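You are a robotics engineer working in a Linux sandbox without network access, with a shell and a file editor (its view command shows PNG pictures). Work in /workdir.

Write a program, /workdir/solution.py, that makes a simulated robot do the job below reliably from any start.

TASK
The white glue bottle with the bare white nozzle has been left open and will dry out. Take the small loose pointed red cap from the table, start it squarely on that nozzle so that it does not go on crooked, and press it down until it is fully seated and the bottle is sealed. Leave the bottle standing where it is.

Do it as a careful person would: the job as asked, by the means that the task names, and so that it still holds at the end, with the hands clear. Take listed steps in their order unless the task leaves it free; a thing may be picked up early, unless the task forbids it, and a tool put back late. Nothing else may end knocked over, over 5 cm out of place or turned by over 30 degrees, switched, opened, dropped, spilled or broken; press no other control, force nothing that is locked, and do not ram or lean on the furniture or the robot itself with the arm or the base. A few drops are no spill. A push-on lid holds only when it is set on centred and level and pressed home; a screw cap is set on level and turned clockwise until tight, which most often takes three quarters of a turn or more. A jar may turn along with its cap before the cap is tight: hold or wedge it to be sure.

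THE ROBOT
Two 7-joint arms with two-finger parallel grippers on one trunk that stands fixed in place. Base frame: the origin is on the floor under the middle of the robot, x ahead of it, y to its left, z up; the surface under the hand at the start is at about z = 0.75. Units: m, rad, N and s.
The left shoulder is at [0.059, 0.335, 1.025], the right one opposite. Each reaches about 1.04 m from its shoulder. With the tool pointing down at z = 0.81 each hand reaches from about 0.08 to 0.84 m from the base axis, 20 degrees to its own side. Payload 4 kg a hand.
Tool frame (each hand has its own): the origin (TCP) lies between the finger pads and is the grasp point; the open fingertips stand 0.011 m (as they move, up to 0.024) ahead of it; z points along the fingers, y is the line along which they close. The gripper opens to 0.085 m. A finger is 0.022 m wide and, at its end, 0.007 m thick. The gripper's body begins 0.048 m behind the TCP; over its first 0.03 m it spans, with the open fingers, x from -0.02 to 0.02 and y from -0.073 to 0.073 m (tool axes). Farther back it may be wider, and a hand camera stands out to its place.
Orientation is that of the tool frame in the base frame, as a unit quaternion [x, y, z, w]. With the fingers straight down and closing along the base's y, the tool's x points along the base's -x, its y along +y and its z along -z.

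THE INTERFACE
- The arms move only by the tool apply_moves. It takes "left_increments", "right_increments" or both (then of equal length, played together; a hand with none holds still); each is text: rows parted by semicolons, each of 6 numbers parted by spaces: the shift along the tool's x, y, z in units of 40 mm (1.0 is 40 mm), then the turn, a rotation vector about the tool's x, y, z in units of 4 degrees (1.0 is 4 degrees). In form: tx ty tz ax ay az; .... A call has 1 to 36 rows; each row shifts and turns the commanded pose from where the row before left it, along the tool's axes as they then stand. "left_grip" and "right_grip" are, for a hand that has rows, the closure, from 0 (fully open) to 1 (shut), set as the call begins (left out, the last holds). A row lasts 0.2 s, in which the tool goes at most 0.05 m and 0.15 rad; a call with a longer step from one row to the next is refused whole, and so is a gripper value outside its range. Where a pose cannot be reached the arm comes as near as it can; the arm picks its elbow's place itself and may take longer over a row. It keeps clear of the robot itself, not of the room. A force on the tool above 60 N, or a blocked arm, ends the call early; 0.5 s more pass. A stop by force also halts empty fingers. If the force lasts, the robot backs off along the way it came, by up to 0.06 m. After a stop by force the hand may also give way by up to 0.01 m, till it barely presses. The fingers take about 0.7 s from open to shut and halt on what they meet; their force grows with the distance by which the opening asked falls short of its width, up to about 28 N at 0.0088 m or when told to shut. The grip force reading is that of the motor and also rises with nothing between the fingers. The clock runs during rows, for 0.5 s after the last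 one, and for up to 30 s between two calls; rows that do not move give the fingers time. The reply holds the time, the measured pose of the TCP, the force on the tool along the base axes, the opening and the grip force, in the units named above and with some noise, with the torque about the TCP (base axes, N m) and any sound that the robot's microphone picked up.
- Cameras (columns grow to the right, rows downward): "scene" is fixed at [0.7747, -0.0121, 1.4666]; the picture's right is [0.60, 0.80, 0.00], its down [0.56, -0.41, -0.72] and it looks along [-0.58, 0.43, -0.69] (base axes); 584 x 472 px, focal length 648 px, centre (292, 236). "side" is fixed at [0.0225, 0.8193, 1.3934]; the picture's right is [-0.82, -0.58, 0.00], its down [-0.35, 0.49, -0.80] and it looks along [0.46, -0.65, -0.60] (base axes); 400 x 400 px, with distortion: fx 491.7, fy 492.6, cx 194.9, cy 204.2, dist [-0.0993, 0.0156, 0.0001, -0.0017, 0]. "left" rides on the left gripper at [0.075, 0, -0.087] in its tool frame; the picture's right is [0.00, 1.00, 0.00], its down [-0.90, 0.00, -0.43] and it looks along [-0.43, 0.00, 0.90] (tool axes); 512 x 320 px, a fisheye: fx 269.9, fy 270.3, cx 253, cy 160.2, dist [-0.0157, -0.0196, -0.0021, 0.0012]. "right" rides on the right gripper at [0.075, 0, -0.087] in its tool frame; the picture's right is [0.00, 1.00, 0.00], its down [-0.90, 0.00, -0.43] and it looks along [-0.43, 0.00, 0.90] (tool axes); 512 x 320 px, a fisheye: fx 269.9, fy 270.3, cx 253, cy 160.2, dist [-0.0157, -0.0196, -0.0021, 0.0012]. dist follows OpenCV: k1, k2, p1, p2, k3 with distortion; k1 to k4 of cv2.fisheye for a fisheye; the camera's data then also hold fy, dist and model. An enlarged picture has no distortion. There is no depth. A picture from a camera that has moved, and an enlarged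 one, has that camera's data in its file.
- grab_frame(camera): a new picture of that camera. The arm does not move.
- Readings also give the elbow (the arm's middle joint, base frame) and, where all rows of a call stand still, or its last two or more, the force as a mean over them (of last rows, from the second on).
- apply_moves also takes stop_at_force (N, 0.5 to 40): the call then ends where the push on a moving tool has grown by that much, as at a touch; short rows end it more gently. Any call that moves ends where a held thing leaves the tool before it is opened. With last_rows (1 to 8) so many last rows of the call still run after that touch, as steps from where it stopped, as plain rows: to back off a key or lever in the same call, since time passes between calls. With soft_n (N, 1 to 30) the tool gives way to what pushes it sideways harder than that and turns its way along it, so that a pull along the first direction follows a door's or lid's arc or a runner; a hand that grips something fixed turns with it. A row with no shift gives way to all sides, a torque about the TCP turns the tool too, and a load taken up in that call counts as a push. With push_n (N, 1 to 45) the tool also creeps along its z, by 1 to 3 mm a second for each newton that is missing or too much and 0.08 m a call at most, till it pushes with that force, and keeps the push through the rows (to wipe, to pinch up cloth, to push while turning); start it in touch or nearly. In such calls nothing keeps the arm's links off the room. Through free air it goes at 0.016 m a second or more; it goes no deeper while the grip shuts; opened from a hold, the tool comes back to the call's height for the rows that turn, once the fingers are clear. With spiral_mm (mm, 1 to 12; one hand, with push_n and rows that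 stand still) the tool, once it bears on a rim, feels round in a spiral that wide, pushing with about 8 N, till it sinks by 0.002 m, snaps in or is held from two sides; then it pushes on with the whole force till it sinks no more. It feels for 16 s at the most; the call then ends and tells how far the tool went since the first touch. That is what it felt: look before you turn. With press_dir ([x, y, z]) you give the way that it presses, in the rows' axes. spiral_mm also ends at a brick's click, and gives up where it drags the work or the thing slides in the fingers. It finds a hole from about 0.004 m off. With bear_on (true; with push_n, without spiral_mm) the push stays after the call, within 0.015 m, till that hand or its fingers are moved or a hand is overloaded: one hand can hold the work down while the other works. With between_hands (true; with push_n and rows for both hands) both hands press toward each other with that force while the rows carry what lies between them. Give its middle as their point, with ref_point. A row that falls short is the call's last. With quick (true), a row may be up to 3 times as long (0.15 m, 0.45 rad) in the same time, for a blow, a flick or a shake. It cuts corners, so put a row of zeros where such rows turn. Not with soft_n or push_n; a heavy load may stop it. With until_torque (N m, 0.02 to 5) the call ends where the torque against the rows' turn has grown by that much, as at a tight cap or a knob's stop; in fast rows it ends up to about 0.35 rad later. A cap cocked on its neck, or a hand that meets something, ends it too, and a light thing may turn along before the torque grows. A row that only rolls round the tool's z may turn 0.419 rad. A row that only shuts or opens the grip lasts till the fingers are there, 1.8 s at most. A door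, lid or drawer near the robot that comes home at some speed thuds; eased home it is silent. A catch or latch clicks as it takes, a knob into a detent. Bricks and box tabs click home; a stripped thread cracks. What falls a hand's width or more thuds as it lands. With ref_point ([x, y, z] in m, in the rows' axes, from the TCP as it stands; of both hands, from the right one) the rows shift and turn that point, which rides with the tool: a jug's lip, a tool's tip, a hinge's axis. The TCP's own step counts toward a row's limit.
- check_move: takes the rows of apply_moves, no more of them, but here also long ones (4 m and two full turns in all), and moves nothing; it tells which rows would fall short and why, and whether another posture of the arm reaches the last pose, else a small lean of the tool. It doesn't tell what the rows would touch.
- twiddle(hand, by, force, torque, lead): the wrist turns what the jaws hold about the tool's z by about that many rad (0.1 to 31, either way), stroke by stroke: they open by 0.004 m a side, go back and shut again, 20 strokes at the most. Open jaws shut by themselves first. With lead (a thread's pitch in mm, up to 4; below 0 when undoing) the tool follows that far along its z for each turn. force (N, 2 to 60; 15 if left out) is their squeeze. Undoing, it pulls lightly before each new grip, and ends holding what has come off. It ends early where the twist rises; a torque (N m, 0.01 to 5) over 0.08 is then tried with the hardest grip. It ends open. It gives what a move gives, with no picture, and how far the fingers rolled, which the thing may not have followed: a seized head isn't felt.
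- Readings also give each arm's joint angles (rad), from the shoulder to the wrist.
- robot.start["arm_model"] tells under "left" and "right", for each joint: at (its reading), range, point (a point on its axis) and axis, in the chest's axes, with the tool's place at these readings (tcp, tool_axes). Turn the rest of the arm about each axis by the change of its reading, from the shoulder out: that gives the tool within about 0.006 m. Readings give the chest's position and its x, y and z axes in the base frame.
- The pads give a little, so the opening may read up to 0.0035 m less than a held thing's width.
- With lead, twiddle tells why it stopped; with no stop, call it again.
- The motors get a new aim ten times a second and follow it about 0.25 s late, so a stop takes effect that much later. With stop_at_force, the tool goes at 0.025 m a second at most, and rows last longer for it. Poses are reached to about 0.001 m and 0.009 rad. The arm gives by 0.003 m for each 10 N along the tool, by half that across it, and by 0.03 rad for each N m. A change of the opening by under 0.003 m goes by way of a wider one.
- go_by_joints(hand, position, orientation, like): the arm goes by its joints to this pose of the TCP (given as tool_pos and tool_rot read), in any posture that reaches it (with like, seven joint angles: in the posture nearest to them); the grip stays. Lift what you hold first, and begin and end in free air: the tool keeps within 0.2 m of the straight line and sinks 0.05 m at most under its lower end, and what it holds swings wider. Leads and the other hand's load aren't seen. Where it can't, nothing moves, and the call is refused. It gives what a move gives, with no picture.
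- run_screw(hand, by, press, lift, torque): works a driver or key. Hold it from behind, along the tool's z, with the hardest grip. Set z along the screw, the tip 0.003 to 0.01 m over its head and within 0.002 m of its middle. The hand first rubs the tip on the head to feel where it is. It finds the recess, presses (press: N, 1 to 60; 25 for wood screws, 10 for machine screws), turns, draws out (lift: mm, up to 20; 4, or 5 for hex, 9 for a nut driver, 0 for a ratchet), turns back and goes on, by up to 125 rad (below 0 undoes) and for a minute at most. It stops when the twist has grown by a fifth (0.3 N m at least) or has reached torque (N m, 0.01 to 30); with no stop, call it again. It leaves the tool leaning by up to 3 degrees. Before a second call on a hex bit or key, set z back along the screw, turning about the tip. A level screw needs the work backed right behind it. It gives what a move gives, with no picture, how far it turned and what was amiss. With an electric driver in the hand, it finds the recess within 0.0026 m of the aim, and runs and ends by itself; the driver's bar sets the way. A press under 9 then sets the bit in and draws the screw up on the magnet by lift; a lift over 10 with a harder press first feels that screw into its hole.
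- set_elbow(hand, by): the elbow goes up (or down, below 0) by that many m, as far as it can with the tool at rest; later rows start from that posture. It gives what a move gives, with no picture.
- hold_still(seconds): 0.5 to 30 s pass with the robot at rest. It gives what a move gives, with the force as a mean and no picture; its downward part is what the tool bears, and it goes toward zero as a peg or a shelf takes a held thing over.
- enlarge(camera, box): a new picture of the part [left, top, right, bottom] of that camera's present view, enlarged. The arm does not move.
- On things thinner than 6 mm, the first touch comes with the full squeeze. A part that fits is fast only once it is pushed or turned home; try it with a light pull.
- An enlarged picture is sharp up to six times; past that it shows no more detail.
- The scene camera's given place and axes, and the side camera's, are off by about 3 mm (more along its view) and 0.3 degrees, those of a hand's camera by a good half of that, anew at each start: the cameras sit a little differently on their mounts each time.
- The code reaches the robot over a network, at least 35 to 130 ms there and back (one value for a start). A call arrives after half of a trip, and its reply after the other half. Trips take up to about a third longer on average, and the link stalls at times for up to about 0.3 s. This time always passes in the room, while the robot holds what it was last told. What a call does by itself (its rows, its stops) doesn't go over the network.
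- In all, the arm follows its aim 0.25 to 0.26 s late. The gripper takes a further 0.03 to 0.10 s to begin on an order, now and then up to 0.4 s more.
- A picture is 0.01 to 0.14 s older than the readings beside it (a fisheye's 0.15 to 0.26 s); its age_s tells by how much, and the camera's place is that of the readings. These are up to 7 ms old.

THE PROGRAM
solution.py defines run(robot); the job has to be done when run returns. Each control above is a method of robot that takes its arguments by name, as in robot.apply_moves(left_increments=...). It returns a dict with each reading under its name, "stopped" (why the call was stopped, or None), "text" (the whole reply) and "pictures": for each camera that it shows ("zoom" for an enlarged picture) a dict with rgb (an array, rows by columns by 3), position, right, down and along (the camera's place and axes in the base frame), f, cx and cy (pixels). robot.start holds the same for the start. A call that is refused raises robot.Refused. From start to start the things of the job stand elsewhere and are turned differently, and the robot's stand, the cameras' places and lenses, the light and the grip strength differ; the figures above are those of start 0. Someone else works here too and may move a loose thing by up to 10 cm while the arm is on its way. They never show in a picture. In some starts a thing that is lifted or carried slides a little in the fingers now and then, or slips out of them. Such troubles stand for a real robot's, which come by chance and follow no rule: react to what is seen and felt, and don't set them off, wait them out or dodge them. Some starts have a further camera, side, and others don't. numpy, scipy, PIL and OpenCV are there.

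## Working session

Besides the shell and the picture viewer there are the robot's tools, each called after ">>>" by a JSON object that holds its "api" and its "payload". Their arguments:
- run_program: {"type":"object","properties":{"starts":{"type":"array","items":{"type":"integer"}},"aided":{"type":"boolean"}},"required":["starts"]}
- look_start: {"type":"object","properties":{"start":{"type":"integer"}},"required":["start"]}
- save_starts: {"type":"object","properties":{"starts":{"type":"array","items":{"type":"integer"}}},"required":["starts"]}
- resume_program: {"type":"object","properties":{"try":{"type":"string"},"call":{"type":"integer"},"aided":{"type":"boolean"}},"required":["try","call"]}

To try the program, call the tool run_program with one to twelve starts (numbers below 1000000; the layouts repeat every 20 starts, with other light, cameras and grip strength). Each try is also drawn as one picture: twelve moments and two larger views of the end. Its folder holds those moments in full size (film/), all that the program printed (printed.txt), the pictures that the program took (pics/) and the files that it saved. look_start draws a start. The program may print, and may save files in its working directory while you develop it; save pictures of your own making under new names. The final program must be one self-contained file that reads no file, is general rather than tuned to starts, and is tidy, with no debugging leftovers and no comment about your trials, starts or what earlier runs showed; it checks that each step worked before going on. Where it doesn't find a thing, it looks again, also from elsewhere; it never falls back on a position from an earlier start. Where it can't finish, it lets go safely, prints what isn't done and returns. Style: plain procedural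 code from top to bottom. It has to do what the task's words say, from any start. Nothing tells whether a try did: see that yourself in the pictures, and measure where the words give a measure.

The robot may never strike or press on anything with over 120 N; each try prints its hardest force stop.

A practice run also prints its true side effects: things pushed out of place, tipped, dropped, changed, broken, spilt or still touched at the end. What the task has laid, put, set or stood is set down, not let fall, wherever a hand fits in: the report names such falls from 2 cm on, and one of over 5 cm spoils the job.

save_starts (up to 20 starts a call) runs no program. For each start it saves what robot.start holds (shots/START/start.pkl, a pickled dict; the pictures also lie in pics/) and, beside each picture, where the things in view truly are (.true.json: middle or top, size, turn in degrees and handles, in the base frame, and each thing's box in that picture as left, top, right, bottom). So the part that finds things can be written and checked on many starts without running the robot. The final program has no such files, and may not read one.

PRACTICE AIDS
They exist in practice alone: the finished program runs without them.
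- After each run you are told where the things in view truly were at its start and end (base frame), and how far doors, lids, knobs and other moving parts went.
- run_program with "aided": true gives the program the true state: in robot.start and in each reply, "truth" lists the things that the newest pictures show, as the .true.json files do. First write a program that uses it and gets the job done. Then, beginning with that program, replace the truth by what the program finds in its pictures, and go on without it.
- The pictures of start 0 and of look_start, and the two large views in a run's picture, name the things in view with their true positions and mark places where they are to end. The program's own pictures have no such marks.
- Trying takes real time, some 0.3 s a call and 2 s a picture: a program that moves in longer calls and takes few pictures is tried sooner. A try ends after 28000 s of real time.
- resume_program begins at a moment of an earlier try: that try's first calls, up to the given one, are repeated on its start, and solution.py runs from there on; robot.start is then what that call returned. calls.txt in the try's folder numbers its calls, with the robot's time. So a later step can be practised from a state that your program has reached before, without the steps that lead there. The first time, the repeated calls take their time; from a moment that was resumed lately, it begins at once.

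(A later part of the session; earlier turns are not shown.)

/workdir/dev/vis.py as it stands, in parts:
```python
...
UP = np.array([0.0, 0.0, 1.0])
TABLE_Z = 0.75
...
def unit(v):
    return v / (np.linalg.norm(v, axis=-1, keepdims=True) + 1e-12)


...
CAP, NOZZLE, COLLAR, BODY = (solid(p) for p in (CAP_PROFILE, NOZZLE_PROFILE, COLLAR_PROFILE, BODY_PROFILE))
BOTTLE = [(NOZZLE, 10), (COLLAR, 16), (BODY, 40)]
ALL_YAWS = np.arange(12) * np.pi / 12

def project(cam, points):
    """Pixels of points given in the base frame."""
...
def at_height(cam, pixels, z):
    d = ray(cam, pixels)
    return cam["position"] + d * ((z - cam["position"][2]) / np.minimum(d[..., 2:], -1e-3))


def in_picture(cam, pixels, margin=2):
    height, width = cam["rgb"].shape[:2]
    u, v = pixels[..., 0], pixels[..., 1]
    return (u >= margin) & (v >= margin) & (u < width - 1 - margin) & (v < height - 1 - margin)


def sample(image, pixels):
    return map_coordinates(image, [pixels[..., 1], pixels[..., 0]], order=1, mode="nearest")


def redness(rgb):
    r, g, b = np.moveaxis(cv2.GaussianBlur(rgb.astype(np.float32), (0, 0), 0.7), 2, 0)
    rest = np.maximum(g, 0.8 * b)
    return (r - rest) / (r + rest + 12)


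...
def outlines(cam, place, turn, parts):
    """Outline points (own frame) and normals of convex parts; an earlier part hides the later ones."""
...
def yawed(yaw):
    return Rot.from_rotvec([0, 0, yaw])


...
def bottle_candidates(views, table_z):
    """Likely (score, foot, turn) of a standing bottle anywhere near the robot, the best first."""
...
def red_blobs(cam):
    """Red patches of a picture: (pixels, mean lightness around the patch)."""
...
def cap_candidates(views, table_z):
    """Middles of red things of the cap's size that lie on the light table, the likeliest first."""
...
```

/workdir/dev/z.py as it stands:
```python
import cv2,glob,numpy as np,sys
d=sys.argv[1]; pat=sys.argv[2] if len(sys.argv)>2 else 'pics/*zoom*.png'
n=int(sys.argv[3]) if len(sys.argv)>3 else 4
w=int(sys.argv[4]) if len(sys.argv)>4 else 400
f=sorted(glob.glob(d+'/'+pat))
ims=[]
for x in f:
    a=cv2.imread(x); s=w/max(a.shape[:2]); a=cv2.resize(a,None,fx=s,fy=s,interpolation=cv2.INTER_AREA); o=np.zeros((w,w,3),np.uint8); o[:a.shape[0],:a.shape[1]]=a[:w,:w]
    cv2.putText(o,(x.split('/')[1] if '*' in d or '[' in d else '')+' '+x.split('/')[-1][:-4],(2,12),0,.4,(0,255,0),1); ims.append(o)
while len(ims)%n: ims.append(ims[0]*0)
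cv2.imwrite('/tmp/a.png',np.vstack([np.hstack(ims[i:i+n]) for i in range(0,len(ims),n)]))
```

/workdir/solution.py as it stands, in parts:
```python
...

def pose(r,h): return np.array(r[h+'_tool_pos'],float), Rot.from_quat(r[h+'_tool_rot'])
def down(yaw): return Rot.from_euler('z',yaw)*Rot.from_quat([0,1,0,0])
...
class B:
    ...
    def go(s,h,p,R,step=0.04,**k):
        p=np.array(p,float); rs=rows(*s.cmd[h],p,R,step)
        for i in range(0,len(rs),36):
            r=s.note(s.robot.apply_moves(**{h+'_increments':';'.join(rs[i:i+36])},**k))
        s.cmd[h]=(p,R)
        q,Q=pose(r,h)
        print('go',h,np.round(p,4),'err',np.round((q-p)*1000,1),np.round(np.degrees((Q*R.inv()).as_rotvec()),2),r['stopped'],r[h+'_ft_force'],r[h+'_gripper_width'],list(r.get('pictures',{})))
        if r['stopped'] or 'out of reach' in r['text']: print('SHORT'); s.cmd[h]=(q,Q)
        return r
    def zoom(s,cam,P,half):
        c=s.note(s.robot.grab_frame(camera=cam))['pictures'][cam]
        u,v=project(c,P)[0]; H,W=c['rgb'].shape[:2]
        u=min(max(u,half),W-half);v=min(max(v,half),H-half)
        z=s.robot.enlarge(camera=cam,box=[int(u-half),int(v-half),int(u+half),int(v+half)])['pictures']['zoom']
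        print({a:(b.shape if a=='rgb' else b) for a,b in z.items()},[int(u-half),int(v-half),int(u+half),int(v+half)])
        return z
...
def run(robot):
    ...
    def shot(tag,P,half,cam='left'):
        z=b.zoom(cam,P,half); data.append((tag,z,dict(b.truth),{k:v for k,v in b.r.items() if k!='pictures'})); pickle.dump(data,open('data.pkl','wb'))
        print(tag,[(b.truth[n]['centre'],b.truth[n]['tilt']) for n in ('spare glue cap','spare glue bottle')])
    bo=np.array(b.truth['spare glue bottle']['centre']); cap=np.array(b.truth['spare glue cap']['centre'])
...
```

```bash
cd /workdir; cat > dev/act.py <<'E'


# ---------------------------------------------------------------- robot

def call(rig, control, **arguments):
    """Use a control of the robot, keeping its readings and what was heard."""
    reply = getattr(rig["robot"], control)(**arguments)
    rig["now"].update(reply)
    rig["snapped"] |= any(word in str(reply.get("heard", "")) for word in ("snap", "click"))
    return reply


def reading(rig, name):
    return np.array(rig["now"][f"{rig['hand']}_{name}"], float)


def tool_pose(rig):
    return reading(rig, "tool_pos"), Rot.from_quat(reading(rig, "tool_rot"))


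def holding(rig):
    return 0.009 < reading(rig, "gripper_width") < 0.02 and reading(rig, "grasp_force") > 5


def aimed(yaw, lean):
    """Fingers down, swung out by lean towards the heading yaw, with the camera behind them."""
    return yawed(yaw) * Rot.from_quat([0, 1, 0, 0]) * Rot.from_rotvec([0, -lean, 0])


def make_rows(start, poses, step, turn_step):
    rows = []
    place, turn = start
    for goal, goal_turn in poses:
        twist = (turn.inv() * goal_turn).as_rotvec()
        count = int(max(np.linalg.norm(goal - place) / step, np.linalg.norm(twist) / turn_step)) + 1
        for i in range(count):
            shift = (turn * Rot.from_rotvec(twist * i / count)).inv().apply(goal - place) / count
            rows.append(" ".join(f"{v:.5f}" for v in (*shift / 0.04, *np.degrees(twist / count) / 4)))
        place, turn = goal, goal_turn
    return rows


def in_reach(rig, poses):
    rows = make_rows(tool_pose(rig), poses, 0.08, 0.4)
    try:
        reply = rig["robot"].check_move(**{rig["hand"] + "_increments": ";".join(rows)})
    except rig["robot"].Refused:
        return False
    return "fall short" not in reply["text"]


def move(rig, poses, step=0.03, **options):
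    """Go through the poses and come to rest. False if a touch, a slip or the reach ended it early."""
    rows = make_rows(tool_pose(rig), poses, step, 0.1) + [STILL] * 2
    for i in range(0, len(rows), 36):
        reply = call(rig, "apply_moves", **{rig["hand"] + "_increments": ";".join(rows[i:i + 36])}, **options)
        if reply["stopped"] or "out of reach" in reply["text"]:
            call(rig, "hold_still", seconds=0.5)
            return False
    return True


def shift(rig, by, step=0.01, **options):
    place, turn = tool_pose(rig)
    return move(rig, [(place + by, turn)], step, **options)


def settle(rig, place, turn, within=0.0005):
    """Take out what is left between the measured pose and the wanted one."""
    for _ in range(3):
        at, facing = tool_pose(rig)
        if np.linalg.norm(at - place) < within and (facing.inv() * turn).magnitude() < 0.01:
            break
        move(rig, [(place, turn)], 0.005, stop_at_force=5)


def set_opening(rig, width):
    hand = rig["hand"]
    call(rig, "apply_moves", **{hand + "_increments": ";".join([STILL] * 5), hand + "_grip": 1 - width / 0.085})


def route(rig, place, turn):
    """Poses that lead to a pose by way of a height that clears everything on the table."""
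    at, facing = tool_pose(rig)
    if np.linalg.norm((place - at)[:2]) < 0.02 and (facing.inv() * turn).magnitude() < 0.2:
        return [(place, turn)]

    def raised(p, r):
        lowest = (r.apply(HAND[:, :3])[:, 2] - HAND[:, 3]).min()
        return np.r_[p[:2], max(p[2], rig["table"] + BOTTLE_HEIGHT + 0.022 - lowest)], r

    return [raised(at, facing), raised(place, turn), (place, turn)]


def shoulder(rig, hand):
    return np.add(rig["now"]["chest position"], rig["robot"].start["arm_model"][hand]["point"][1])


def strain(rig, hand, place, turn):
    """Cost of a pose for an arm: it grows as the arm gets stretched out, folded up or twisted."""
    to_wrist = place - turn.apply([0, 0, WRIST]) - shoulder(rig, hand)
    span = np.linalg.norm(to_wrist)
    if not 0.27 < span < 0.728:
        return np.inf
    square_on = unit(np.cross(UP, place - shoulder(rig, hand))) @ turn.apply([0, 1, 0])
    return (max(span - 0.69, 0) / 0.025) ** 2 + (max(0.36 - span, 0) / 0.05) ** 2 + 1 - square_on


def bottle_gap(rig, place, turn):
    """Least distance between the hand at a pose and the bottle's body and collar."""
    foot, yaw = rig["bottle"]
    balls = yawed(-yaw).apply(place + turn.apply(HAND[:, :3]) - foot)
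    gaps = [np.linalg.norm(np.maximum(np.abs(balls) - half, 0), axis=1) - HAND[:, 3]
            for half in ([0.0285, 0.015, 0.09], [0.014, 0.014, 0.109], [0.005, 0.005, BOTTLE_HEIGHT])]
    return np.min(gaps)


def use_hand(rig, hand):
    """Make one hand the working one, with the other raised out of its way."""
    rig["hand"] = "right" if hand == "left" else "left"
    side = np.sign(shoulder(rig, rig["hand"])[1])
    rest = np.array([0.36, 0.42 * side, rig["table"] + 0.38])
    if np.linalg.norm(tool_pose(rig)[0] - rest) > 0.05:
        move(rig, route(rig, rest, aimed(0, 0)), 0.04)
    rig["hand"] = hand


# ---------------------------------------------------------------- looking

def carried(cam, place, turn):
    """A camera's data after a rigid motion."""
    return {**cam, "position": place + turn.apply(np.array(cam["position"])),
            **{axis: turn.apply(np.array(cam[axis])) for axis in ("right", "down", "along")}}


def camera_now(rig, name, readings=None):
    cam = rig["robot"].start["pictures"][name]
    if name not in ("left", "right"):
        return cam
    then, now = rig["robot"].start, rig["now"]
    turn = Rot.from_quat(now[name + "_tool_rot"]) * Rot.from_quat(then[name + "_tool_rot"]).inv()
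    return carried(cam, now[name + "_tool_pos"] - turn.apply(then[name + "_tool_pos"]), turn)


def frames(rig):
    return [call(rig, "grab_frame", camera=name)["pictures"][name] for name in rig["robot"].start["pictures"]]


def zoom(rig, name, middle, radius):
    """An enlarged picture of a ball of space, or None if the camera does not look there."""
    cam = camera_now(rig, name)
    pixel = project(cam, middle)
    offset = middle - cam["position"]
    if unit(offset) @ cam["along"] < 0.5 or not in_picture(cam, pixel, 8):
        return None
    size = np.array(cam["rgb"].shape[1::-1])
    half = min(radius * cam["f"] / np.linalg.norm(offset), size.min() / 2)
    pixel = np.clip(pixel, half, size - half)
    box = [int(v) for v in (*pixel - half, *pixel + half)]
    return call(rig, "enlarge", camera=name, box=box)["pictures"]["zoom"]


def lookouts(rig):
    """Yields pictures of the table: first as the hands stand, then from other places."""
    yield frames(rig)
    for x, y in ((0.45, 0.1), (0.4, 0.45), (0.62, 0.15), (0.45, -0.2), (0.3, 0.2)):
        place = np.array([x, y, rig["table"] + 0.28])
        heading = place - shoulder(rig, rig["hand"])
        poses = route(rig, place, aimed(np.arctan2(heading[1], heading[0]), 0.15))
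        if in_reach(rig, poses):
            move(rig, poses)
            yield frames(rig)


def confirm_bottle(rig, foot):
    """Check in an enlarged picture that the bottle stands about here, and note its place."""
    for name in sorted(rig["robot"].start["pictures"], key=lambda n: n in ("left", "right")):
        view = zoom(rig, name, foot + 0.065 * UP, 0.085)
        if view is not None:
            score, place, yaw = match_bottle([view], foot, 0.016, 0.0016, ALL_YAWS, CLOSE_BOTTLE)
            if score > 0.17:
                rig["bottle"] = place, yaw
                return True
    return False


def find_bottle(rig):
    if rig["bottle"] is not None and confirm_bottle(rig, rig["bottle"][0]):
        return True
    for views in lookouts(rig):
        if any(confirm_bottle(rig, foot) for _, foot, _ in bottle_candidates(views, rig["table"])[:3]):
            return True
    return False


def measure_nozzle(rig):
    """The bottle's foot, measured on nozzle and collar with the hand's camera; None if it is not there."""
    foot, yaw = rig["bottle"]
    view = zoom(rig, rig["hand"], foot + 0.108 * UP, 0.034)
    if view is None:
        return None
    _, foot, _ = match_bottle([view], np.r_[foot[:2], rig["table"]], 0.016, 0.0008, [yaw], NECK)
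    foot, _, share = fit_pose([view], NECK, any_edges, foot, yawed(yaw), [0.004, 0.004, 0.002] + [1e-5] * 3,
                              [0.0015, 0.001, 0.0007, 0.0004, 0.0004])
    if share < 0.55:
        return None
    rig["bottle"] = np.r_[foot[:2], rig["table"]], yaw
    return foot


def fit_cap(view, guesses, spread):
    """The best fitting (foot, axis) of the cap from several guesses, or None if none fits a red shape."""
    fits = []
    for foot, axis in guesses:
        turn = Rot.align_vectors([axis], [UP])[0]
        foot, turn, share = fit_pose([view], [(CAP, 100)], cap_edges, foot, turn, spread,
                                     [0.004, 0.003, 0.002, 0.001, 0.0006, 0.0004, 0.0004])
        inside = project(view, foot + turn.apply(0.6 * CAP[::7] + 0.005 * UP))
        if (sample(redness(view["rgb"]), inside) > 0.12).mean() > 0.75:
            fits.append((share, foot, turn.apply(UP)))
    best = max(fits, key=lambda fit: fit[0], default=(0,))
    return best[1:] if best[0] > 0.6 else None


def measure_loose_cap(rig, name, middle, radius):
    """(foot, axis) of the cap standing or lying on the table near a place, or None."""
    view = zoom(rig, name, middle, radius)
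    if view is None:
        return None
    area = np.pi * (0.009 * view["f"] / np.linalg.norm(middle - view["position"])) ** 2
    for pixels, _ in red_blobs(view):
        if not 0.4 < len(pixels) / area < 2.6:
            continue
        foot = at_height(view, pixels.mean(0), rig["table"] + 0.0105) - 0.0105 * UP
        standing = fit_cap(view, [(foot, UP)], [0.004, 0.004, 0.003] + [0.01] * 3)
        if standing is not None:
            return standing
    return None


def find_cap(rig):
    for views in lookouts(rig):
        for middle, _ in cap_candidates(views, rig["table"])[:4]:
            for name in sorted(rig["robot"].start["pictures"], key=lambda n: n in ("left", "right")):
                cap = measure_loose_cap(rig, name, middle, 0.04)
                if cap is not None:
                    return cap
    return None


def measure_held_cap(rig, held):
    """(foot, axis) of the cap in the tool's frame, given where it was before; None if it is not seen."""
    place, turn = tool_pose(rig)
    foot, axis = held
    view = zoom(rig, rig["hand"], place + turn.apply(foot + 0.012 * axis), 0.024)
    view = carried(view, -turn.inv().apply(place), turn.inv())
    return fit_cap(view, [held], [0.003] * 3 + [0.12] * 3)


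# ---------------------------------------------------------------- the job

def grasp_pose(foot, yaw, lean):
    """Tool pose that puts the fingertips low on a standing cap, their corners just above its foot."""
    turn = aimed(yaw, lean)
    return foot + (0.0022 + 0.011 * abs(np.sin(lean))) * UP - turn.apply([0, 0, FINGERTIP]), turn


def plan_grasp(rig, foot):
    """Choose hand, heading and lean so that the hand clears the bottle and also reaches the nozzle."""
    over_nozzle = rig["bottle"][0] + (BOTTLE_HEIGHT + 0.025) * UP
    options = []
    for hand in ("left", "right"):
        for lean in np.radians([20, 30, 10]):
            later = min(strain(rig, hand, *grasp_pose(over_nozzle, yaw, lean)) for yaw in HEADINGS)
            for yaw in HEADINGS:
                place, turn = grasp_pose(foot, yaw, lean)
                gap = min(bottle_gap(rig, place + h * UP, turn) for h in (0, 0.03, 0.06, 0.09))
                cost = (strain(rig, hand, place, turn) + strain(rig, hand, place + 0.14 * UP, turn) + min(later, 20)
                        + (max(0.03 - gap, 0) / 0.01) ** 2 + 3 * abs(lean - 0.35) + 0.5 * (hand != rig["hand"]))
                if gap > 0.004 and np.isfinite(cost):
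                    options.append((cost, hand, yaw, lean))
    for _, hand, yaw, lean in sorted(options)[:12]:
        use_hand(rig, hand)
        place, turn = grasp_pose(foot, yaw, lean)
        if in_reach(rig, route(rig, place, turn)):
            return yaw, lean
    return None


def pick_cap(rig, cap):
    """Take the cap from the table. Returns its (foot, axis) in the tool's frame, or None."""
    foot, axis = cap
    plan = plan_grasp(rig, np.r_[foot[:2], rig["table"]])
    if plan is None:
        return None
    set_opening(rig, OPENING)
    for height in (0.14, 0.04, 0.0):
        place, turn = grasp_pose(np.r_[foot[:2], rig["table"]], *plan)
        if height == 0.14:
            arrived = move(rig, route(rig, place + height * UP, turn)) and find_bottle(rig)
        else:
            arrived = bottle_gap(rig, place, turn) > 0.002 and move(
                rig, [(place + height * UP, turn)], 0.015, stop_at_force=5)
        seen = measure_loose_cap(rig, rig["hand"], foot + 0.012 * UP, 0.025 + height / 5) if arrived else None
        if seen is None:
            return None
        foot, axis = seen
    settle(rig, *grasp_pose(np.r_[foot[:2], rig["table"]], *plan), within=0.0008)
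    set_opening(rig, 0)
    place, turn = tool_pose(rig)
    held = turn.inv().apply(foot - place), turn.inv().apply(axis)
    if not (holding(rig) and shift(rig, 0.015 * UP) and holding(rig)):
        return None
    return measure_held_cap(rig, held)


def squared_up(held, turn, foot):
    """The tool pose nearest to a turn that has the held cap upright with its mouth at foot."""
    turn = Rot.align_vectors([UP], [turn.apply(held[1])])[0] * turn
    return foot - turn.apply(held[0]), turn


def carry_over_nozzle(rig, held):
    mouth = rig["bottle"][0] + (BOTTLE_HEIGHT + 0.025) * UP
    _, upright = squared_up(held, tool_pose(rig)[1], mouth)
    options = [squared_up(held, yawed(yaw) * upright, mouth) for yaw in HEADINGS]
    costs = [strain(rig, rig["hand"], *pose) + 0.1 * (pose[1] * upright.inv()).magnitude() for pose in options]
    for i in np.argsort(costs)[:8]:
        place, turn = options[i]
        poses = route(rig, place, turn)
        if np.isfinite(costs[i]) and in_reach(rig, poses + [(place - 0.055 * UP, turn)]):
            return move(rig, poses, 0.025)
    return False


def line_up(rig, held):
    """Hold the cap upright just over the nozzle. Returns the cap in the hand and the bottle's foot, or None."""
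    for _ in range(3):
        carry_over_nozzle(rig, held)
        if not holding(rig):
            return None
        foot = measure_nozzle(rig)
        if foot is not None:
            break
        if not find_bottle(rig):
            return None
    else:
        return None
    for _ in range(5):
        pose = squared_up(held, tool_pose(rig)[1], foot + (BOTTLE_HEIGHT + 0.009) * UP)
        move(rig, [pose], 0.01, stop_at_force=4)
        settle(rig, *pose)
        held = measure_held_cap(rig, held) if holding(rig) else None
        foot = measure_nozzle(rig)
        if held is None or foot is None:
            return None
        place, turn = tool_pose(rig)
        if (np.linalg.norm((place + turn.apply(held[0]) - foot)[:2]) < 0.0008
                and np.linalg.norm(turn.apply(held[1])[:2]) < np.radians(1.5)):
            return held, foot
    return None


def start_on_nozzle(rig, held, foot):
    """Lower the cap over the nozzle in stages. False if it met the nozzle's tip or side on the way."""
    turn = tool_pose(rig)[1]
    for height in (0.017, 0.009, 0.003):
        if not move(rig, [squared_up(held, turn, foot + (SEAT + height) * UP)], 0.003, stop_at_force=3):
            place, turn = tool_pose(rig)
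            return holding(rig) and (place + turn.apply(held[0]) - foot)[2] < SEAT + 0.005
    return True


def press_home(rig):
    """Press straight down in small steps till the cap has snapped on and bears firmly, then ease off."""
    rig["snapped"] = False
    force = 0.0
    for _ in range(14):
        shift(rig, -0.002 * UP)
        force = reading(rig, "ft_force")[2]
        if force > (15 if rig["snapped"] else 32) or not holding(rig):
            break
    for _ in range(4):
        if force > 4:
            shift(rig, (force - 2) * 0.0003 * UP)
            force = reading(rig, "ft_force")[2]


def let_go(rig):
    set_opening(rig, OPENING)
    place, turn = tool_pose(rig)
    move(rig, [(np.r_[place[:2], max(place[2], rig["table"] + 0.19)], turn)], 0.015)


def measure_cap_on_bottle(rig):
    """How far (m) the cap's mouth is from its seat and how far (rad) it leans; None if it is not on the nozzle."""
    foot, yaw = rig["bottle"]
    view = zoom(rig, rig["hand"], foot + 0.113 * UP, 0.032)
    if view is None:
        return None
    parts = [(CAP + SEAT * UP, 40), (COLLAR, 100)]
    _, foot, _ = match_bottle([view], foot, 0.008, 0.0008, [yaw], parts)
    foot, _, _ = fit_pose([view], [(parts[0][0], 1), parts[1]], any_edges, foot, yawed(yaw),
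                          [0.003, 0.003, 0.002] + [1e-5] * 3, [0.0015, 0.001, 0.0005, 0.0004])
    cap = fit_cap(view, [(foot + SEAT * UP, UP)], [0.0004, 0.0004, 0.004] + [0.1] * 3)
    if cap is None:
        return None
    return cap[0][2] - foot[2] - SEAT, np.arccos(cap[1][2])


def run(robot):
    rig = {"robot": robot, "now": dict(robot.start), "hand": "left", "table": TABLE_Z, "bottle": None,
           "snapped": False}
    for _ in range(3):
        cap = find_cap(rig) if find_bottle(rig) else None
        if cap is None:
            break
        held = pick_cap(rig, cap)
        lined = line_up(rig, held) if held is not None else None
        if lined is not None and start_on_nozzle(rig, *lined):
            press_home(rig)
            let_go(rig)
            print("RESULT", rig["snapped"], measure_cap_on_bottle(rig))
            return
        if holding(rig):
            break
        let_go(rig)
    print("RESULT not done")
E
python3 - <<'E'
s=open('/workdir/dev/vis.py').read()
s=s.replace('''ALL_YAWS =''','''CLOSE_BOTTLE = [(NOZZLE, 30), (COLLAR, 40), (BODY, 70)]
NECK = [(NOZZLE, 70), (COLLAR, 100)]
BOTTLE_HEIGHT = 0.129
SEAT = 0.1086  # height of the seated cap's mouth over the bottle's foot

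# The hand, in the tool's frame.
FINGERTIP = 0.024
WRIST = 0.31
OPENING = 0.04
HAND = np.array([(x, side * y, z, r) for side in (-1, 1) for x, y, z, r in [  # balls: middle and radius
    (0, 0.026, 0.013, 0.012), (0, 0.032, -0.01, 0.016), (0, 0.042, -0.035, 0.02), (0, 0.045, -0.06, 0.022),
    (0, 0, -0.09, 0.045), (0, 0, -0.14, 0.05), (0, 0, -0.2, 0.05), (0, 0, -0.27, 0.05),
    (0.078, 0, -0.1, 0.028), (0.06, 0.025, -0.17, 0.03), (-0.045, 0, -0.11, 0.028)]])
STILL = "0 0 0 0 0 0"
HEADINGS = np.arange(-18, 18) * np.pi / 18
ALL_YAWS =''')
open('/workdir/dev/vis.py','w').write(s)
E
cat > dev/debug.py <<'E'


import pickle, time
_S={'n':0,'rig':None,'truth':{},'log':[]}
def _f(v):
    if isinstance(v,Rot): return 'R'+str(np.round(v.apply([0,0,1.]),2).tolist())
    if isinstance(v,np.ndarray): return str(np.round(v,4).tolist()) if v.size<8 else '..'
    if isinstance(v,(tuple,list)): return '('+','.join(_f(x) for x in v[:4])+')'
    if isinstance(v,dict): return '{}'
    if isinstance(v,float): return '%.4g'%v
    return str(v)
def _tr():
    t=_S['truth']; return ' T '+' '.join('%s t%s'%(t[n]['centre'],t[n]['tilt']) for n in ('spare glue cap','spare glue bottle') if n in t) if t else ''
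_call=call
def call(rig,control,**a):
    _S['rig']=rig
    r=_call(rig,control,**a)
    for t in r.get('truth') or []: _S['truth'][t['name']]=t
    odd=[l for l in r['text'].split('\n') if not l.startswith(('left_','right_','chest','time_s','taken','left joints','right joints'))]
    if control not in('enlarge','grab_frame') and (odd or r.get('stopped')): print('   !',r.get('time_s'),r.get('stopped'),odd,r[rig['hand']+'_tool_pos'],r[rig['hand']+'_ft_force'],r[rig['hand']+'_gripper_width'])
    return r
def _wrap(name,extra=None):
    fn=globals()[name]
    def w(*a,**k):
        r=fn(*a,**k); rig=_S['rig']
        print(rig['now']['time_s'] if rig else 0,name,_f(r),extra(a,r) if extra else '')
        return r
    globals()[name]=w
def _held(a,r):
    if r is None: return ''
    p,R=tool_pose(a[0]); ax=R.apply(r[1]); c=p+R.apply(r[0])+0.0125*ax
    return 'centre %s tilt %.1f w %.4f'%(_f(c),np.degrees(np.arccos(ax[2])),reading(a[0],'gripper_width'))+_tr()
_mb=match_bottle
def match_bottle(views,middle,half,step,yaws,parts=BOTTLE):
    r=_mb(views,middle,half,step,yaws,parts)
    if parts is not BOTTLE:
        print('     match %.2f'%r[0],_f(r[1]),len(parts))
        if parts is CLOSE_BOTTLE: _draw(views[0],r[1],yawed(r[2]),parts,'m %.2f'%r[0])
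    return r
def _draw(cam,p,r,parts,txt):
    im=(255*(cam['rgb'][...,::-1]/255)**.7).astype(np.uint8).copy(); pts,n=outlines(cam,p,r,parts)
    for u in project(cam,p+r.apply(pts)): cv2.circle(im,tuple(np.rint(u).astype(int).tolist()),1,(0,255,0),-1)
    cv2.putText(im,txt,(5,im.shape[0]-8),0,.9,(0,255,255),2); _S['n']+=1
    cv2.imwrite('fit%03d.jpg'%_S['n'],im)
_fp=fit_pose
def fit_pose(views,parts,*a):
    r=_fp(views,parts,*a); _S.setdefault('fits',[]).append((views[0],r,parts))
    if parts[0][0] is not CAP: print('     neck share %.2f'%r[2]); _draw(views[0],r[0],r[1],parts,'%.2f'%r[2])
    return r
_fc=fit_cap
def fit_cap(view,guesses,spread,*a):
    _S['fits']=[]; r=_fc(view,guesses,spread,*a)
    v,b,parts=max(_S['fits'],key=lambda f:f[1][2]); print('     cap shares',[round(f[1][2],2) for f in _S['fits']]); _draw(v,b[0],b[1],parts,'%.2f'%b[2])
    return r
for _n in ('find_bottle','find_cap','measure_nozzle','measure_loose_cap','measure_cap_on_bottle'): _wrap(_n,lambda a,r:_tr())
for _n in ('plan_grasp','start_on_nozzle','carry_over_nozzle','press_home'): _wrap(_n,lambda a,r:a[0]['hand']+' '+_f(reading(a[0],'tool_pos'))+_f(reading(a[0],'ft_force')))
_wrap('measure_held_cap',_held)
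_ir=in_reach
def in_reach(rig,poses):
    r=_ir(rig,poses)
    if not r: print('     not in reach',_f(poses[-1]))
    return r
E
cat > dev/build.sh <<'E'
cd /workdir; cat dev/vis.py dev/act.py dev/debug.py "$@" > solution.py; python3 -c "import solution"
E
sh dev/build.sh
```

```text
(no output)
```

>>> {"api": "run_program", "payload": {"starts": [5,4], "aided": true}}

```text
start 5: the program ran to its end; ended at 85 s after 73 calls; force stops 0; side effects: none; picture: runs/008_start5/film.png
truly, at the start (base frame, m): spare glue bottle middle [0.675, -0.019, 0.814], turned 24.0 degrees; count key middle [0.712, -0.223, 0.804], slid to -0.0 (shut 0.0, open 0.006); clear key middle [0.728, -0.207, 0.803], slid to -0.0 (shut 0.0, open 0.006); tally counter middle [0.721, -0.219, 0.773], turned 45.0 degrees; batch card middle [0.624, -0.349, 0.75], turned -163.0 degrees; paste cap middle [0.803, -0.147, 0.765], turned 67.0 degrees; rubber stamp middle [0.62, -0.448, 0.789], turned 107.0 degrees; spare glue cap middle [0.735, 0.042, 0.763], turned 45.0 degrees; ink pad middle [0.527, -0.478, 0.758], turned 45.0 degrees; paper paste bottle middle [0.856, -0.169, 0.765], turned 67.0 degrees
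truly, at the end (base frame, m): spare glue bottle middle [0.676, -0.02, 0.814], turned 24.0 degrees; spare glue cap middle [0.676, -0.02, 0.873], turned 85.0 degrees; clear key middle [0.728, -0.207, 0.803], slid to -0.0 (shut 0.0, open 0.006); count key middle [0.712, -0.223, 0.804], slid to -0.0 (shut 0.0, open 0.006); paste cap middle [0.803, -0.147, 0.765], turned 67.0 degrees; tally counter middle [0.721, -0.219, 0.773], turned 45.0 degrees; paper paste bottle middle [0.856, -0.169, 0.765], turned 67.0 degrees; tape dispenser middle [0.953, -0.098, 0.782], turned 137.0 degrees; tape roll middle [0.966, -0.11, 0.802], turned to -0.0 degrees (shut 0.0, open 360.0); batch card middle [0.624, -0.349, 0.75], turned -163.0 degrees; ink pad middle [0.527, -0.478, 0.758], turned 45.0 degrees; rubber stamp middle [0.62, -0.448, 0.789], turned 107.0 degrees
truly, parts that move: count key slides from 0 (shut) to 6 (open) mm: -0 at the start, -0 to -0 on the way, -0 at the end; clear key slides from 0 (shut) to 6 (open) mm: -0 at the start, -0 to -0 on the way, -0 at the end; tape roll turns from 0 (shut) to 360 (open) degrees: -0 at the start, -0 to -0 on the way, -0 at the end
14, -0.0148, 0.75] 3
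24.1 find_bottle True  T [0.735, 0.042, 0.763] t0 [0.675, -0.019, 0.814] t0
     cap shares [1.0]
24.1 measure_loose_cap ([0.7376, 0.0393, 0.747],[-0.0008, 0.0021, 1.0])  T [0.735, 0.042, 0.763] t0 [0.675, -0.019, 0.814] t0
     cap shares [1.0]
29.6 measure_loose_cap ([0.7378, 0.0394, 0.7476],[-0.0012, 0.0024, 1.0])  T [0.735, 0.042, 0.763] t0 [0.675, -0.019, 0.814] t0
     cap shares [0.95]
32.5 measure_loose_cap ([0.7362, 0.0411, 0.7488],[0.0027, -0.0019, 1.0])  T [0.735, 0.042, 0.763] t0 [0.675, -0.019, 0.814] t0
     cap shares [0.64]
37.3 measure_held_cap ([0.0011, -0.0009, 0.0342],[-0.5652, 0.0441, -0.8238]) centre [0.739, 0.0373, 0.7756] tilt 4.8 w 0.0134 T [0.737, 0.04, 0.778] t2 [0.675, -0.019, 0.814] t0
41.0 carry_over_nozzle True left [0.6563, -0.0083, 0.9317][0.1, 0.4, 1.2]
     match 0.35 [0.6762, -0.0196, 0.75] 2
     neck share 0.91
41.0 measure_nozzle [0.6781, -0.0207, 0.7482]  T [0.669, -0.015, 0.917] t7 [0.675, -0.019, 0.814] t0
     cap shares [0.67]
43.0 measure_held_cap ([0.002, -0.0015, 0.0336],[-0.5955, 0.0635, -0.8008]) centre [0.6777, -0.0206, 0.8988] tilt 2.4 w 0.0134 T [0.675, -0.019, 0.901] t7 [0.675, -0.019, 0.814] t0
     match 0.28 [0.6757, -0.0199, 0.75] 2
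     neck share 0.96
43.0 measure_nozzle [0.6774, -0.0205, 0.7485]  T [0.675, -0.019, 0.901] t7 [0.675, -0.019, 0.814] t0
     cap shares [0.68]
48.3 measure_held_cap ([0.0019, -0.0014, 0.0337],[-0.6088, 0.0803, -0.7893]) centre [0.6772, -0.0201, 0.8998] tilt 1.4 w 0.0134 T [0.674, -0.018, 0.902] t10 [0.675, -0.019, 0.814] t0
     match 0.34 [0.6766, -0.0197, 0.75] 2
     neck share 0.93
48.3 measure_nozzle [0.6778, -0.0203, 0.7487]  T [0.674, -0.018, 0.902] t10 [0.675, -0.019, 0.814] t0
     cap shares [0.62]
52.4 measure_held_cap ([0.0017, -0.0014, 0.034],[-0.5908, 0.0778, -0.803]) centre [0.6777, -0.0202, 0.8994] tilt 1.4 w 0.0134 T [0.675, -0.018, 0.902] t11 [0.675, -0.019, 0.814] t0
     match 0.36 [0.6762, -0.0195, 0.75] 2
     neck share 0.94
52.4 measure_nozzle [0.6776, -0.0204, 0.7487]  T [0.675, -0.018, 0.902] t11 [0.675, -0.019, 0.814] t0
58.1 start_on_nozzle True left [0.6601, -0.0113, 0.8889][-0.9, -0.3, -0.6]
79.9 press_home None left [0.6614, -0.0124, 0.8855][-0.4, -0.8, 6.5]
     match 0.18 [0.6776, -0.0204, 0.75] 2
     neck share 0.98
     cap shares [1.0]
84.6 measure_cap_on_bottle (0.001983,0.05492)  T [0.676, -0.02, 0.873] t0 [0.676, -0.02, 0.814] t0
RESULT False (np.float64(0.001983222825106795), np.float64(0.05491637800101025))

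start 4: the program ran to its end; ended at 86 s after 69 calls; force stops 0; side effects: none; picture: runs/008_start4/film.png
truly, at the start (base frame, m): spare glue bottle middle [0.545, -0.221, 0.814], turned 37.0 degrees; rubber stamp middle [0.62, -0.448, 0.789], turned 107.0 degrees; ink pad middle [0.527, -0.478, 0.758], turned 45.0 degrees; batch card middle [0.624, -0.349, 0.75], turned -163.0 degrees; spare glue cap middle [0.735, 0.042, 0.763], turned 45.0 degrees; count key middle [0.712, -0.223, 0.804], slid to -0.0 (shut 0.0, open 0.006); clear key middle [0.728, -0.207, 0.803], slid to -0.0 (shut 0.0, open 0.006); tally counter middle [0.721, -0.219, 0.773], turned 45.0 degrees; banded sleeve middle [0.861, -0.49, 0.789]; bundle's top sleeve middle [0.861, -0.492, 0.79]; banded sleeve middle [0.86, -0.489, 0.787]; green rubber band middle [0.869, -0.494, 0.781]; large sleeve bundle middle [0.873, -0.492, 0.769], turned 45.0 degrees; paste cap middle [0.803, -0.147, 0.765], turned 67.0 degrees
truly, at the end (base frame, m): spare glue bottle middle [0.545, -0.222, 0.814], turned 37.0 degrees; spare glue cap middle [0.545, -0.222, 0.873], turned 32.0 degrees; count key middle [0.712, -0.223, 0.804], slid to -0.0 (shut 0.0, open 0.006); clear key middle [0.728, -0.207, 0.803], slid to -0.0 (shut 0.0, open 0.006); batch card middle [0.624, -0.349, 0.75], turned -163.0 degrees; tally counter middle [0.721, -0.219, 0.773], turned 45.0 degrees; rubber stamp middle [0.62, -0.448, 0.789], turned 107.0 degrees; paste cap middle [0.803, -0.147, 0.765], turned 67.0 degrees; ink pad middle [0.527, -0.478, 0.758], turned 45.0 degrees; paper paste bottle middle [0.856, -0.169, 0.765], turned 67.0 degrees; banded sleeve middle [0.86, -0.489, 0.787]; banded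 sleeve middle [0.861, -0.49, 0.789]; bundle's top sleeve middle [0.861, -0.492, 0.79]
truly, parts that move: count key slides from 0 (shut) to 6 (open) mm: -0 at the start, -0 to -0 on the way, -0 at the end; clear key slides from 0 (shut) to 6 (open) mm: -0 at the start, -0 to -0 on the way, -0 at the end; tape roll turns from 0 (shut) to 360 (open) degrees: -0 at the start, -0 to -0 on the way, -0 at the end
2, -0.2252, 0.75] 3
20.6 find_bottle True  T [0.735, 0.042, 0.763] t0 [0.545, -0.221, 0.814] t0
     cap shares [0.96]
20.6 measure_loose_cap ([0.7361, 0.0434, 0.7474],[-0.0004, 0.0009, 1.0])  T [0.735, 0.042, 0.763] t0 [0.545, -0.221, 0.814] t0
     cap shares [0.99]
26.1 measure_loose_cap ([0.7368, 0.0432, 0.7483],[-0.0007, -0.0003, 1.0])  T [0.735, 0.042, 0.763] t0 [0.545, -0.221, 0.814] t0
     cap shares [0.89]
28.9 measure_loose_cap ([0.735, 0.0435, 0.7498],[0.0052, -0.002, 1.0])  T [0.735, 0.042, 0.763] t0 [0.545, -0.221, 0.814] t0
     cap shares [0.7]
33.7 measure_held_cap ([0.0001, -0.0004, 0.0312],[-0.4642, 0.1558, -0.8719]) centre [0.7401, 0.0426, 0.777] tilt 12.2 w 0.0138 T [0.737, 0.043, 0.78] t6 [0.545, -0.221, 0.814] t0
39.2 carry_over_nozzle True left [0.5305, -0.2175, 0.9306][-1.0, -0.2, -0.5]
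     match 0.40 [0.5456, -0.2204, 0.75] 2
     neck share 0.95
39.2 measure_nozzle [0.5459, -0.2205, 0.7495]  T [0.541, -0.222, 0.918] t9 [0.545, -0.221, 0.814] t0
     cap shares [0.78]
44.7 measure_held_cap ([0.0001, -0.0006, 0.0311],[-0.494, 0.1514, -0.8562]) centre [0.5463, -0.2207, 0.9003] tilt 1.9 w 0.0138 T [0.543, -0.219, 0.903] t9 [0.545, -0.221, 0.814] t0
     match 0.39 [0.5459, -0.2205, 0.75] 2
     neck share 0.94
44.7 measure_nozzle [0.5463, -0.2208, 0.7494]  T [0.543, -0.219, 0.902] t9 [0.545, -0.221, 0.814] t0
     cap shares [0.75]
50.0 measure_held_cap ([-0.0002, -0.0004, 0.031],[-0.4919, 0.1499, -0.8576]) centre [0.5461, -0.2202, 0.9008] tilt 0.2 w 0.0138 T [0.542, -0.218, 0.903] t11 [0.545, -0.221, 0.814] t0
     match 0.37 [0.5463, -0.2208, 0.75] 2
     neck share 0.93
50.0 measure_nozzle [0.5464, -0.221, 0.7495]  T [0.542, -0.218, 0.903] t11 [0.545, -0.221, 0.814] t0
     cap shares [0.74]
55.2 measure_held_cap ([0.0002, -0.0007, 0.0312],[-0.4928, 0.1487, -0.8573]) centre [0.5466, -0.2207, 0.8995] tilt 0.3 w 0.0138 T [0.543, -0.219, 0.902] t11 [0.545, -0.221, 0.814] t0
     match 0.32 [0.5456, -0.2202, 0.75] 2
     neck share 0.94
55.2 measure_nozzle [0.5461, -0.2209, 0.7495]  T [0.543, -0.219, 0.902] t11 [0.545, -0.221, 0.814] t0
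60.6 start_on_nozzle True left [0.5313, -0.2134, 0.888][1.5, 0.0, 0.2]
82.0 press_home None left [0.533, -0.2154, 0.886][1.4, 0.2, 6.6]
     match 0.36 [0.5461, -0.2209, 0.75] 2
     neck share 0.93
     cap shares [1.0]
86.3 measure_cap_on_bottle (0.001612,0.03698)  T [0.545, -0.222, 0.873] t0 [0.545, -0.222, 0.814] t0
RESULT False (np.float64(0.0016123365879471552), np.float64(0.03698310612981157))
```

```bash
cd /workdir; for d in $(ls -d runs/* | tail -2); do echo == $d; cut -c1-220 $d/printed.txt; done; python3 dev/z.py $d 'fit*.jpg' 6 300
```

```text
== runs/008_start4
     match 0.38 [0.5472, -0.2252, 0.75] 3
0.0 find_bottle True  T [0.735, 0.042, 0.763] t0 [0.545, -0.221, 0.814] t0
     cap shares [1.0]
0.0 measure_loose_cap ([0.739, 0.0387, 0.7489],[0.0023, -0.005, 1.0])  T [0.735, 0.042, 0.763] t0 [0.545, -0.221, 0.814] t0
0.0 find_cap ([0.739, 0.0387, 0.7489],[0.0023, -0.005, 1.0])  T [0.735, 0.042, 0.763] t0 [0.545, -0.221, 0.814] t0
15.6 plan_grasp (-0.3491,0.3491) left [0.5342, 0.0994, 1.0102][0.7, 0.8, 0.6]
     match 0.36 [0.5472, -0.2252, 0.75] 3
20.6 find_bottle True  T [0.735, 0.042, 0.763] t0 [0.545, -0.221, 0.814] t0
     cap shares [0.96]
20.6 measure_loose_cap ([0.7361, 0.0434, 0.7474],[-0.0004, 0.0009, 1.0])  T [0.735, 0.042, 0.763] t0 [0.545, -0.221, 0.814] t0
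     cap shares [0.99]
26.1 measure_loose_cap ([0.7368, 0.0432, 0.7483],[-0.0007, -0.0003, 1.0])  T [0.735, 0.042, 0.763] t0 [0.545, -0.221, 0.814] t0
     cap shares [0.89]
28.9 measure_loose_cap ([0.735, 0.0435, 0.7498],[0.0052, -0.002, 1.0])  T [0.735, 0.042, 0.763] t0 [0.545, -0.221, 0.814] t0
     cap shares [0.7]
33.7 measure_held_cap ([0.0001, -0.0004, 0.0312],[-0.4642, 0.1558, -0.8719]) centre [0.7401, 0.0426, 0.777] tilt 12.2 w 0.0138 T [0.737, 0.043, 0.78] t6 [0.545, -0.221, 0.814] t0
39.2 carry_over_nozzle True left [0.5305, -0.2175, 0.9306][-1.0, -0.2, -0.5]
     match 0.40 [0.5456, -0.2204, 0.75] 2
     neck share 0.95
39.2 measure_nozzle [0.5459, -0.2205, 0.7495]  T [0.541, -0.222, 0.918] t9 [0.545, -0.221, 0.814] t0
     cap shares [0.78]
44.7 measure_held_cap ([0.0001, -0.0006, 0.0311],[-0.494, 0.1514, -0.8562]) centre [0.5463, -0.2207, 0.9003] tilt 1.9 w 0.0138 T [0.543, -0.219, 0.903] t9 [0.545, -0.221, 0.814] t0
     match 0.39 [0.5459, -0.2205, 0.75] 2
     neck share 0.94
44.7 measure_nozzle [0.5463, -0.2208, 0.7494]  T [0.543, -0.219, 0.902] t9 [0.545, -0.221, 0.814] t0
     cap shares [0.75]
50.0 measure_held_cap ([-0.0002, -0.0004, 0.031],[-0.4919, 0.1499, -0.8576]) centre [0.5461, -0.2202, 0.9008] tilt 0.2 w 0.0138 T [0.542, -0.218, 0.903] t11 [0.545, -0.221, 0.814] t0
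     match 0.37 [0.5463, -0.2208, 0.75] 2
     neck share 0.93
50.0 measure_nozzle [0.5464, -0.221, 0.7495]  T [0.542, -0.218, 0.903] t11 [0.545, -0.221, 0.814] t0
     cap shares [0.74]
55.2 measure_held_cap ([0.0002, -0.0007, 0.0312],[-0.4928, 0.1487, -0.8573]) centre [0.5466, -0.2207, 0.8995] tilt 0.3 w 0.0138 T [0.543, -0.219, 0.902] t11 [0.545, -0.221, 0.814] t0
     match 0.32 [0.5456, -0.2202, 0.75] 2
     neck share 0.94
55.2 measure_nozzle [0.5461, -0.2209, 0.7495]  T [0.543, -0.219, 0.902] t11 [0.545, -0.221, 0.814] t0
60.6 start_on_nozzle True left [0.5313, -0.2134, 0.888][1.5, 0.0, 0.2]
82.0 press_home None left [0.533, -0.2154, 0.886][1.4, 0.2, 6.6]
     match 0.36 [0.5461, -0.2209, 0.75] 2
     neck share 0.93
     cap shares [1.0]
86.3 measure_cap_on_bottle (0.001612,0.03698)  T [0.545, -0.222, 0.873] t0 [0.545, -0.222, 0.814] t0
RESULT False (np.float64(0.0016123365879471552), np.float64(0.03698310612981157))
== runs/008_start5
     match 0.31 [0.6714, -0.0132, 0.75] 3
0.0 find_bottle True  T [0.735, 0.042, 0.763] t0 [0.675, -0.019, 0.814] t0
     cap shares [1.0]
0.0 measure_loose_cap ([0.7316, 0.0489, 0.7475],[0.0048, -0.0059, 1.0])  T [0.735, 0.042, 0.763] t0 [0.675, -0.019, 0.814] t0
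0.0 find_cap ([0.7316, 0.0489, 0.7475],[0.0048, -0.0059, 1.0])  T [0.735, 0.042, 0.763] t0 [0.675, -0.019, 0.814] t0
     not in reach ([0.7302, 0.057, 0.7785],R[0.06, -0.34, -0.94])
     not in reach ([0.7295, 0.0607, 0.7785],R[0.09, -0.49, -0.87])
     not in reach ([0.7275, 0.0602, 0.7785],R[0.17, -0.47, -0.87])
     not in reach ([0.7288, 0.0566, 0.7785],R[0.12, -0.32, -0.94])
     not in reach ([0.7316, 0.0609, 0.7785],R[0.0, -0.5, -0.87])
     not in reach ([0.7256, 0.0593, 0.7785],R[0.25, -0.43, -0.87])
     not in reach ([0.7316, 0.0571, 0.7785],R[0.0, -0.34, -0.94])
     not in reach ([0.7275, 0.056, 0.7785],R[0.17, -0.3, -0.94])
17.2 plan_grasp (-0.8727,0.5236) left [0.4984, 0.2154, 1.0311][-0.1, 0.2, 0.3]
     match 0.27 [0.6714, -0.0148, 0.75] 3
24.1 find_bottle True  T [0.735, 0.042, 0.763] t0 [0.675, -0.019, 0.814] t0
     cap shares [1.0]
24.1 measure_loose_cap ([0.7376, 0.0393, 0.747],[-0.0008, 0.0021, 1.0])  T [0.735, 0.042, 0.763] t0 [0.675, -0.019, 0.814] t0
     cap shares [1.0]
29.6 measure_loose_cap ([0.7378, 0.0394, 0.7476],[-0.0012, 0.0024, 1.0])  T [0.735, 0.042, 0.763] t0 [0.675, -0.019, 0.814] t0
     cap shares [0.95]
32.5 measure_loose_cap ([0.7362, 0.0411, 0.7488],[0.0027, -0.0019, 1.0])  T [0.735, 0.042, 0.763] t0 [0.675, -0.019, 0.814] t0
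     cap shares [0.64]
37.3 measure_held_cap ([0.0011, -0.0009, 0.0342],[-0.5652, 0.0441, -0.8238]) centre [0.739, 0.0373, 0.7756] tilt 4.8 w 0.0134 T [0.737, 0.04, 0.778] t2 [0.675, -0.019, 0.814] t0
41.0 carry_over_nozzle True left [0.6563, -0.0083, 0.9317][0.1, 0.4, 1.2]
     match 0.35 [0.6762, -0.0196, 0.75] 2
     neck share 0.91
41.0 measure_nozzle [0.6781, -0.0207, 0.7482]  T [0.669, -0.015, 0.917] t7 [0.675, -0.019, 0.814] t0
     cap shares [0.67]
43.0 measure_held_cap ([0.002, -0.0015, 0.0336],[-0.5955, 0.0635, -0.8008]) centre [0.6777, -0.0206, 0.8988] tilt 2.4 w 0.0134 T [0.675, -0.019, 0.901] t7 [0.675, -0.019, 0.814] t0
     match 0.28 [0.6757, -0.0199, 0.75] 2
     neck share 0.96
43.0 measure_nozzle [0.6774, -0.0205, 0.7485]  T [0.675, -0.019, 0.901] t7 [0.675, -0.019, 0.814] t0
     cap shares [0.68]
48.3 measure_held_cap ([0.0019, -0.0014, 0.0337],[-0.6088, 0.0803, -0.7893]) centre [0.6772, -0.0201, 0.8998] tilt 1.4 w 0.0134 T [0.674, -0.018, 0.902] t10 [0.675, -0.019, 0.814] t0
     match 0.34 [0.6766, -0.0197, 0.75] 2
     neck share 0.93
48.3 measure_nozzle [0.6778, -0.0203, 0.7487]  T [0.674, -0.018, 0.902] t10 [0.675, -0.019, 0.814] t0
     cap shares [0.62]
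52.4 measure_held_cap ([0.0017, -0.0014, 0.034],[-0.5908, 0.0778, -0.803]) centre [0.6777, -0.0202, 0.8994] tilt 1.4 w 0.0134 T [0.675, -0.018, 0.902] t11 [0.675, -0.019, 0.814] t0
     match 0.36 [0.6762, -0.0195, 0.75] 2
     neck share 0.94
52.4 measure_nozzle [0.6776, -0.0204, 0.7487]  T [0.675, -0.018, 0.902] t11 [0.675, -0.019, 0.814] t0
58.1 start_on_nozzle True left [0.6601, -0.0113, 0.8889][-0.9, -0.3, -0.6]
79.9 press_home None left [0.6614, -0.0124, 0.8855][-0.4, -0.8, 6.5]
     match 0.18 [0.6776, -0.0204, 0.75] 2
     neck share 0.98
     cap shares [1.0]
84.6 measure_cap_on_bottle (0.001983,0.05492)  T [0.676, -0.02, 0.873] t0 [0.676, -0.02, 0.814] t0
RESULT False (np.float64(0.001983222825106795), np.float64(0.05491637800101025))
```

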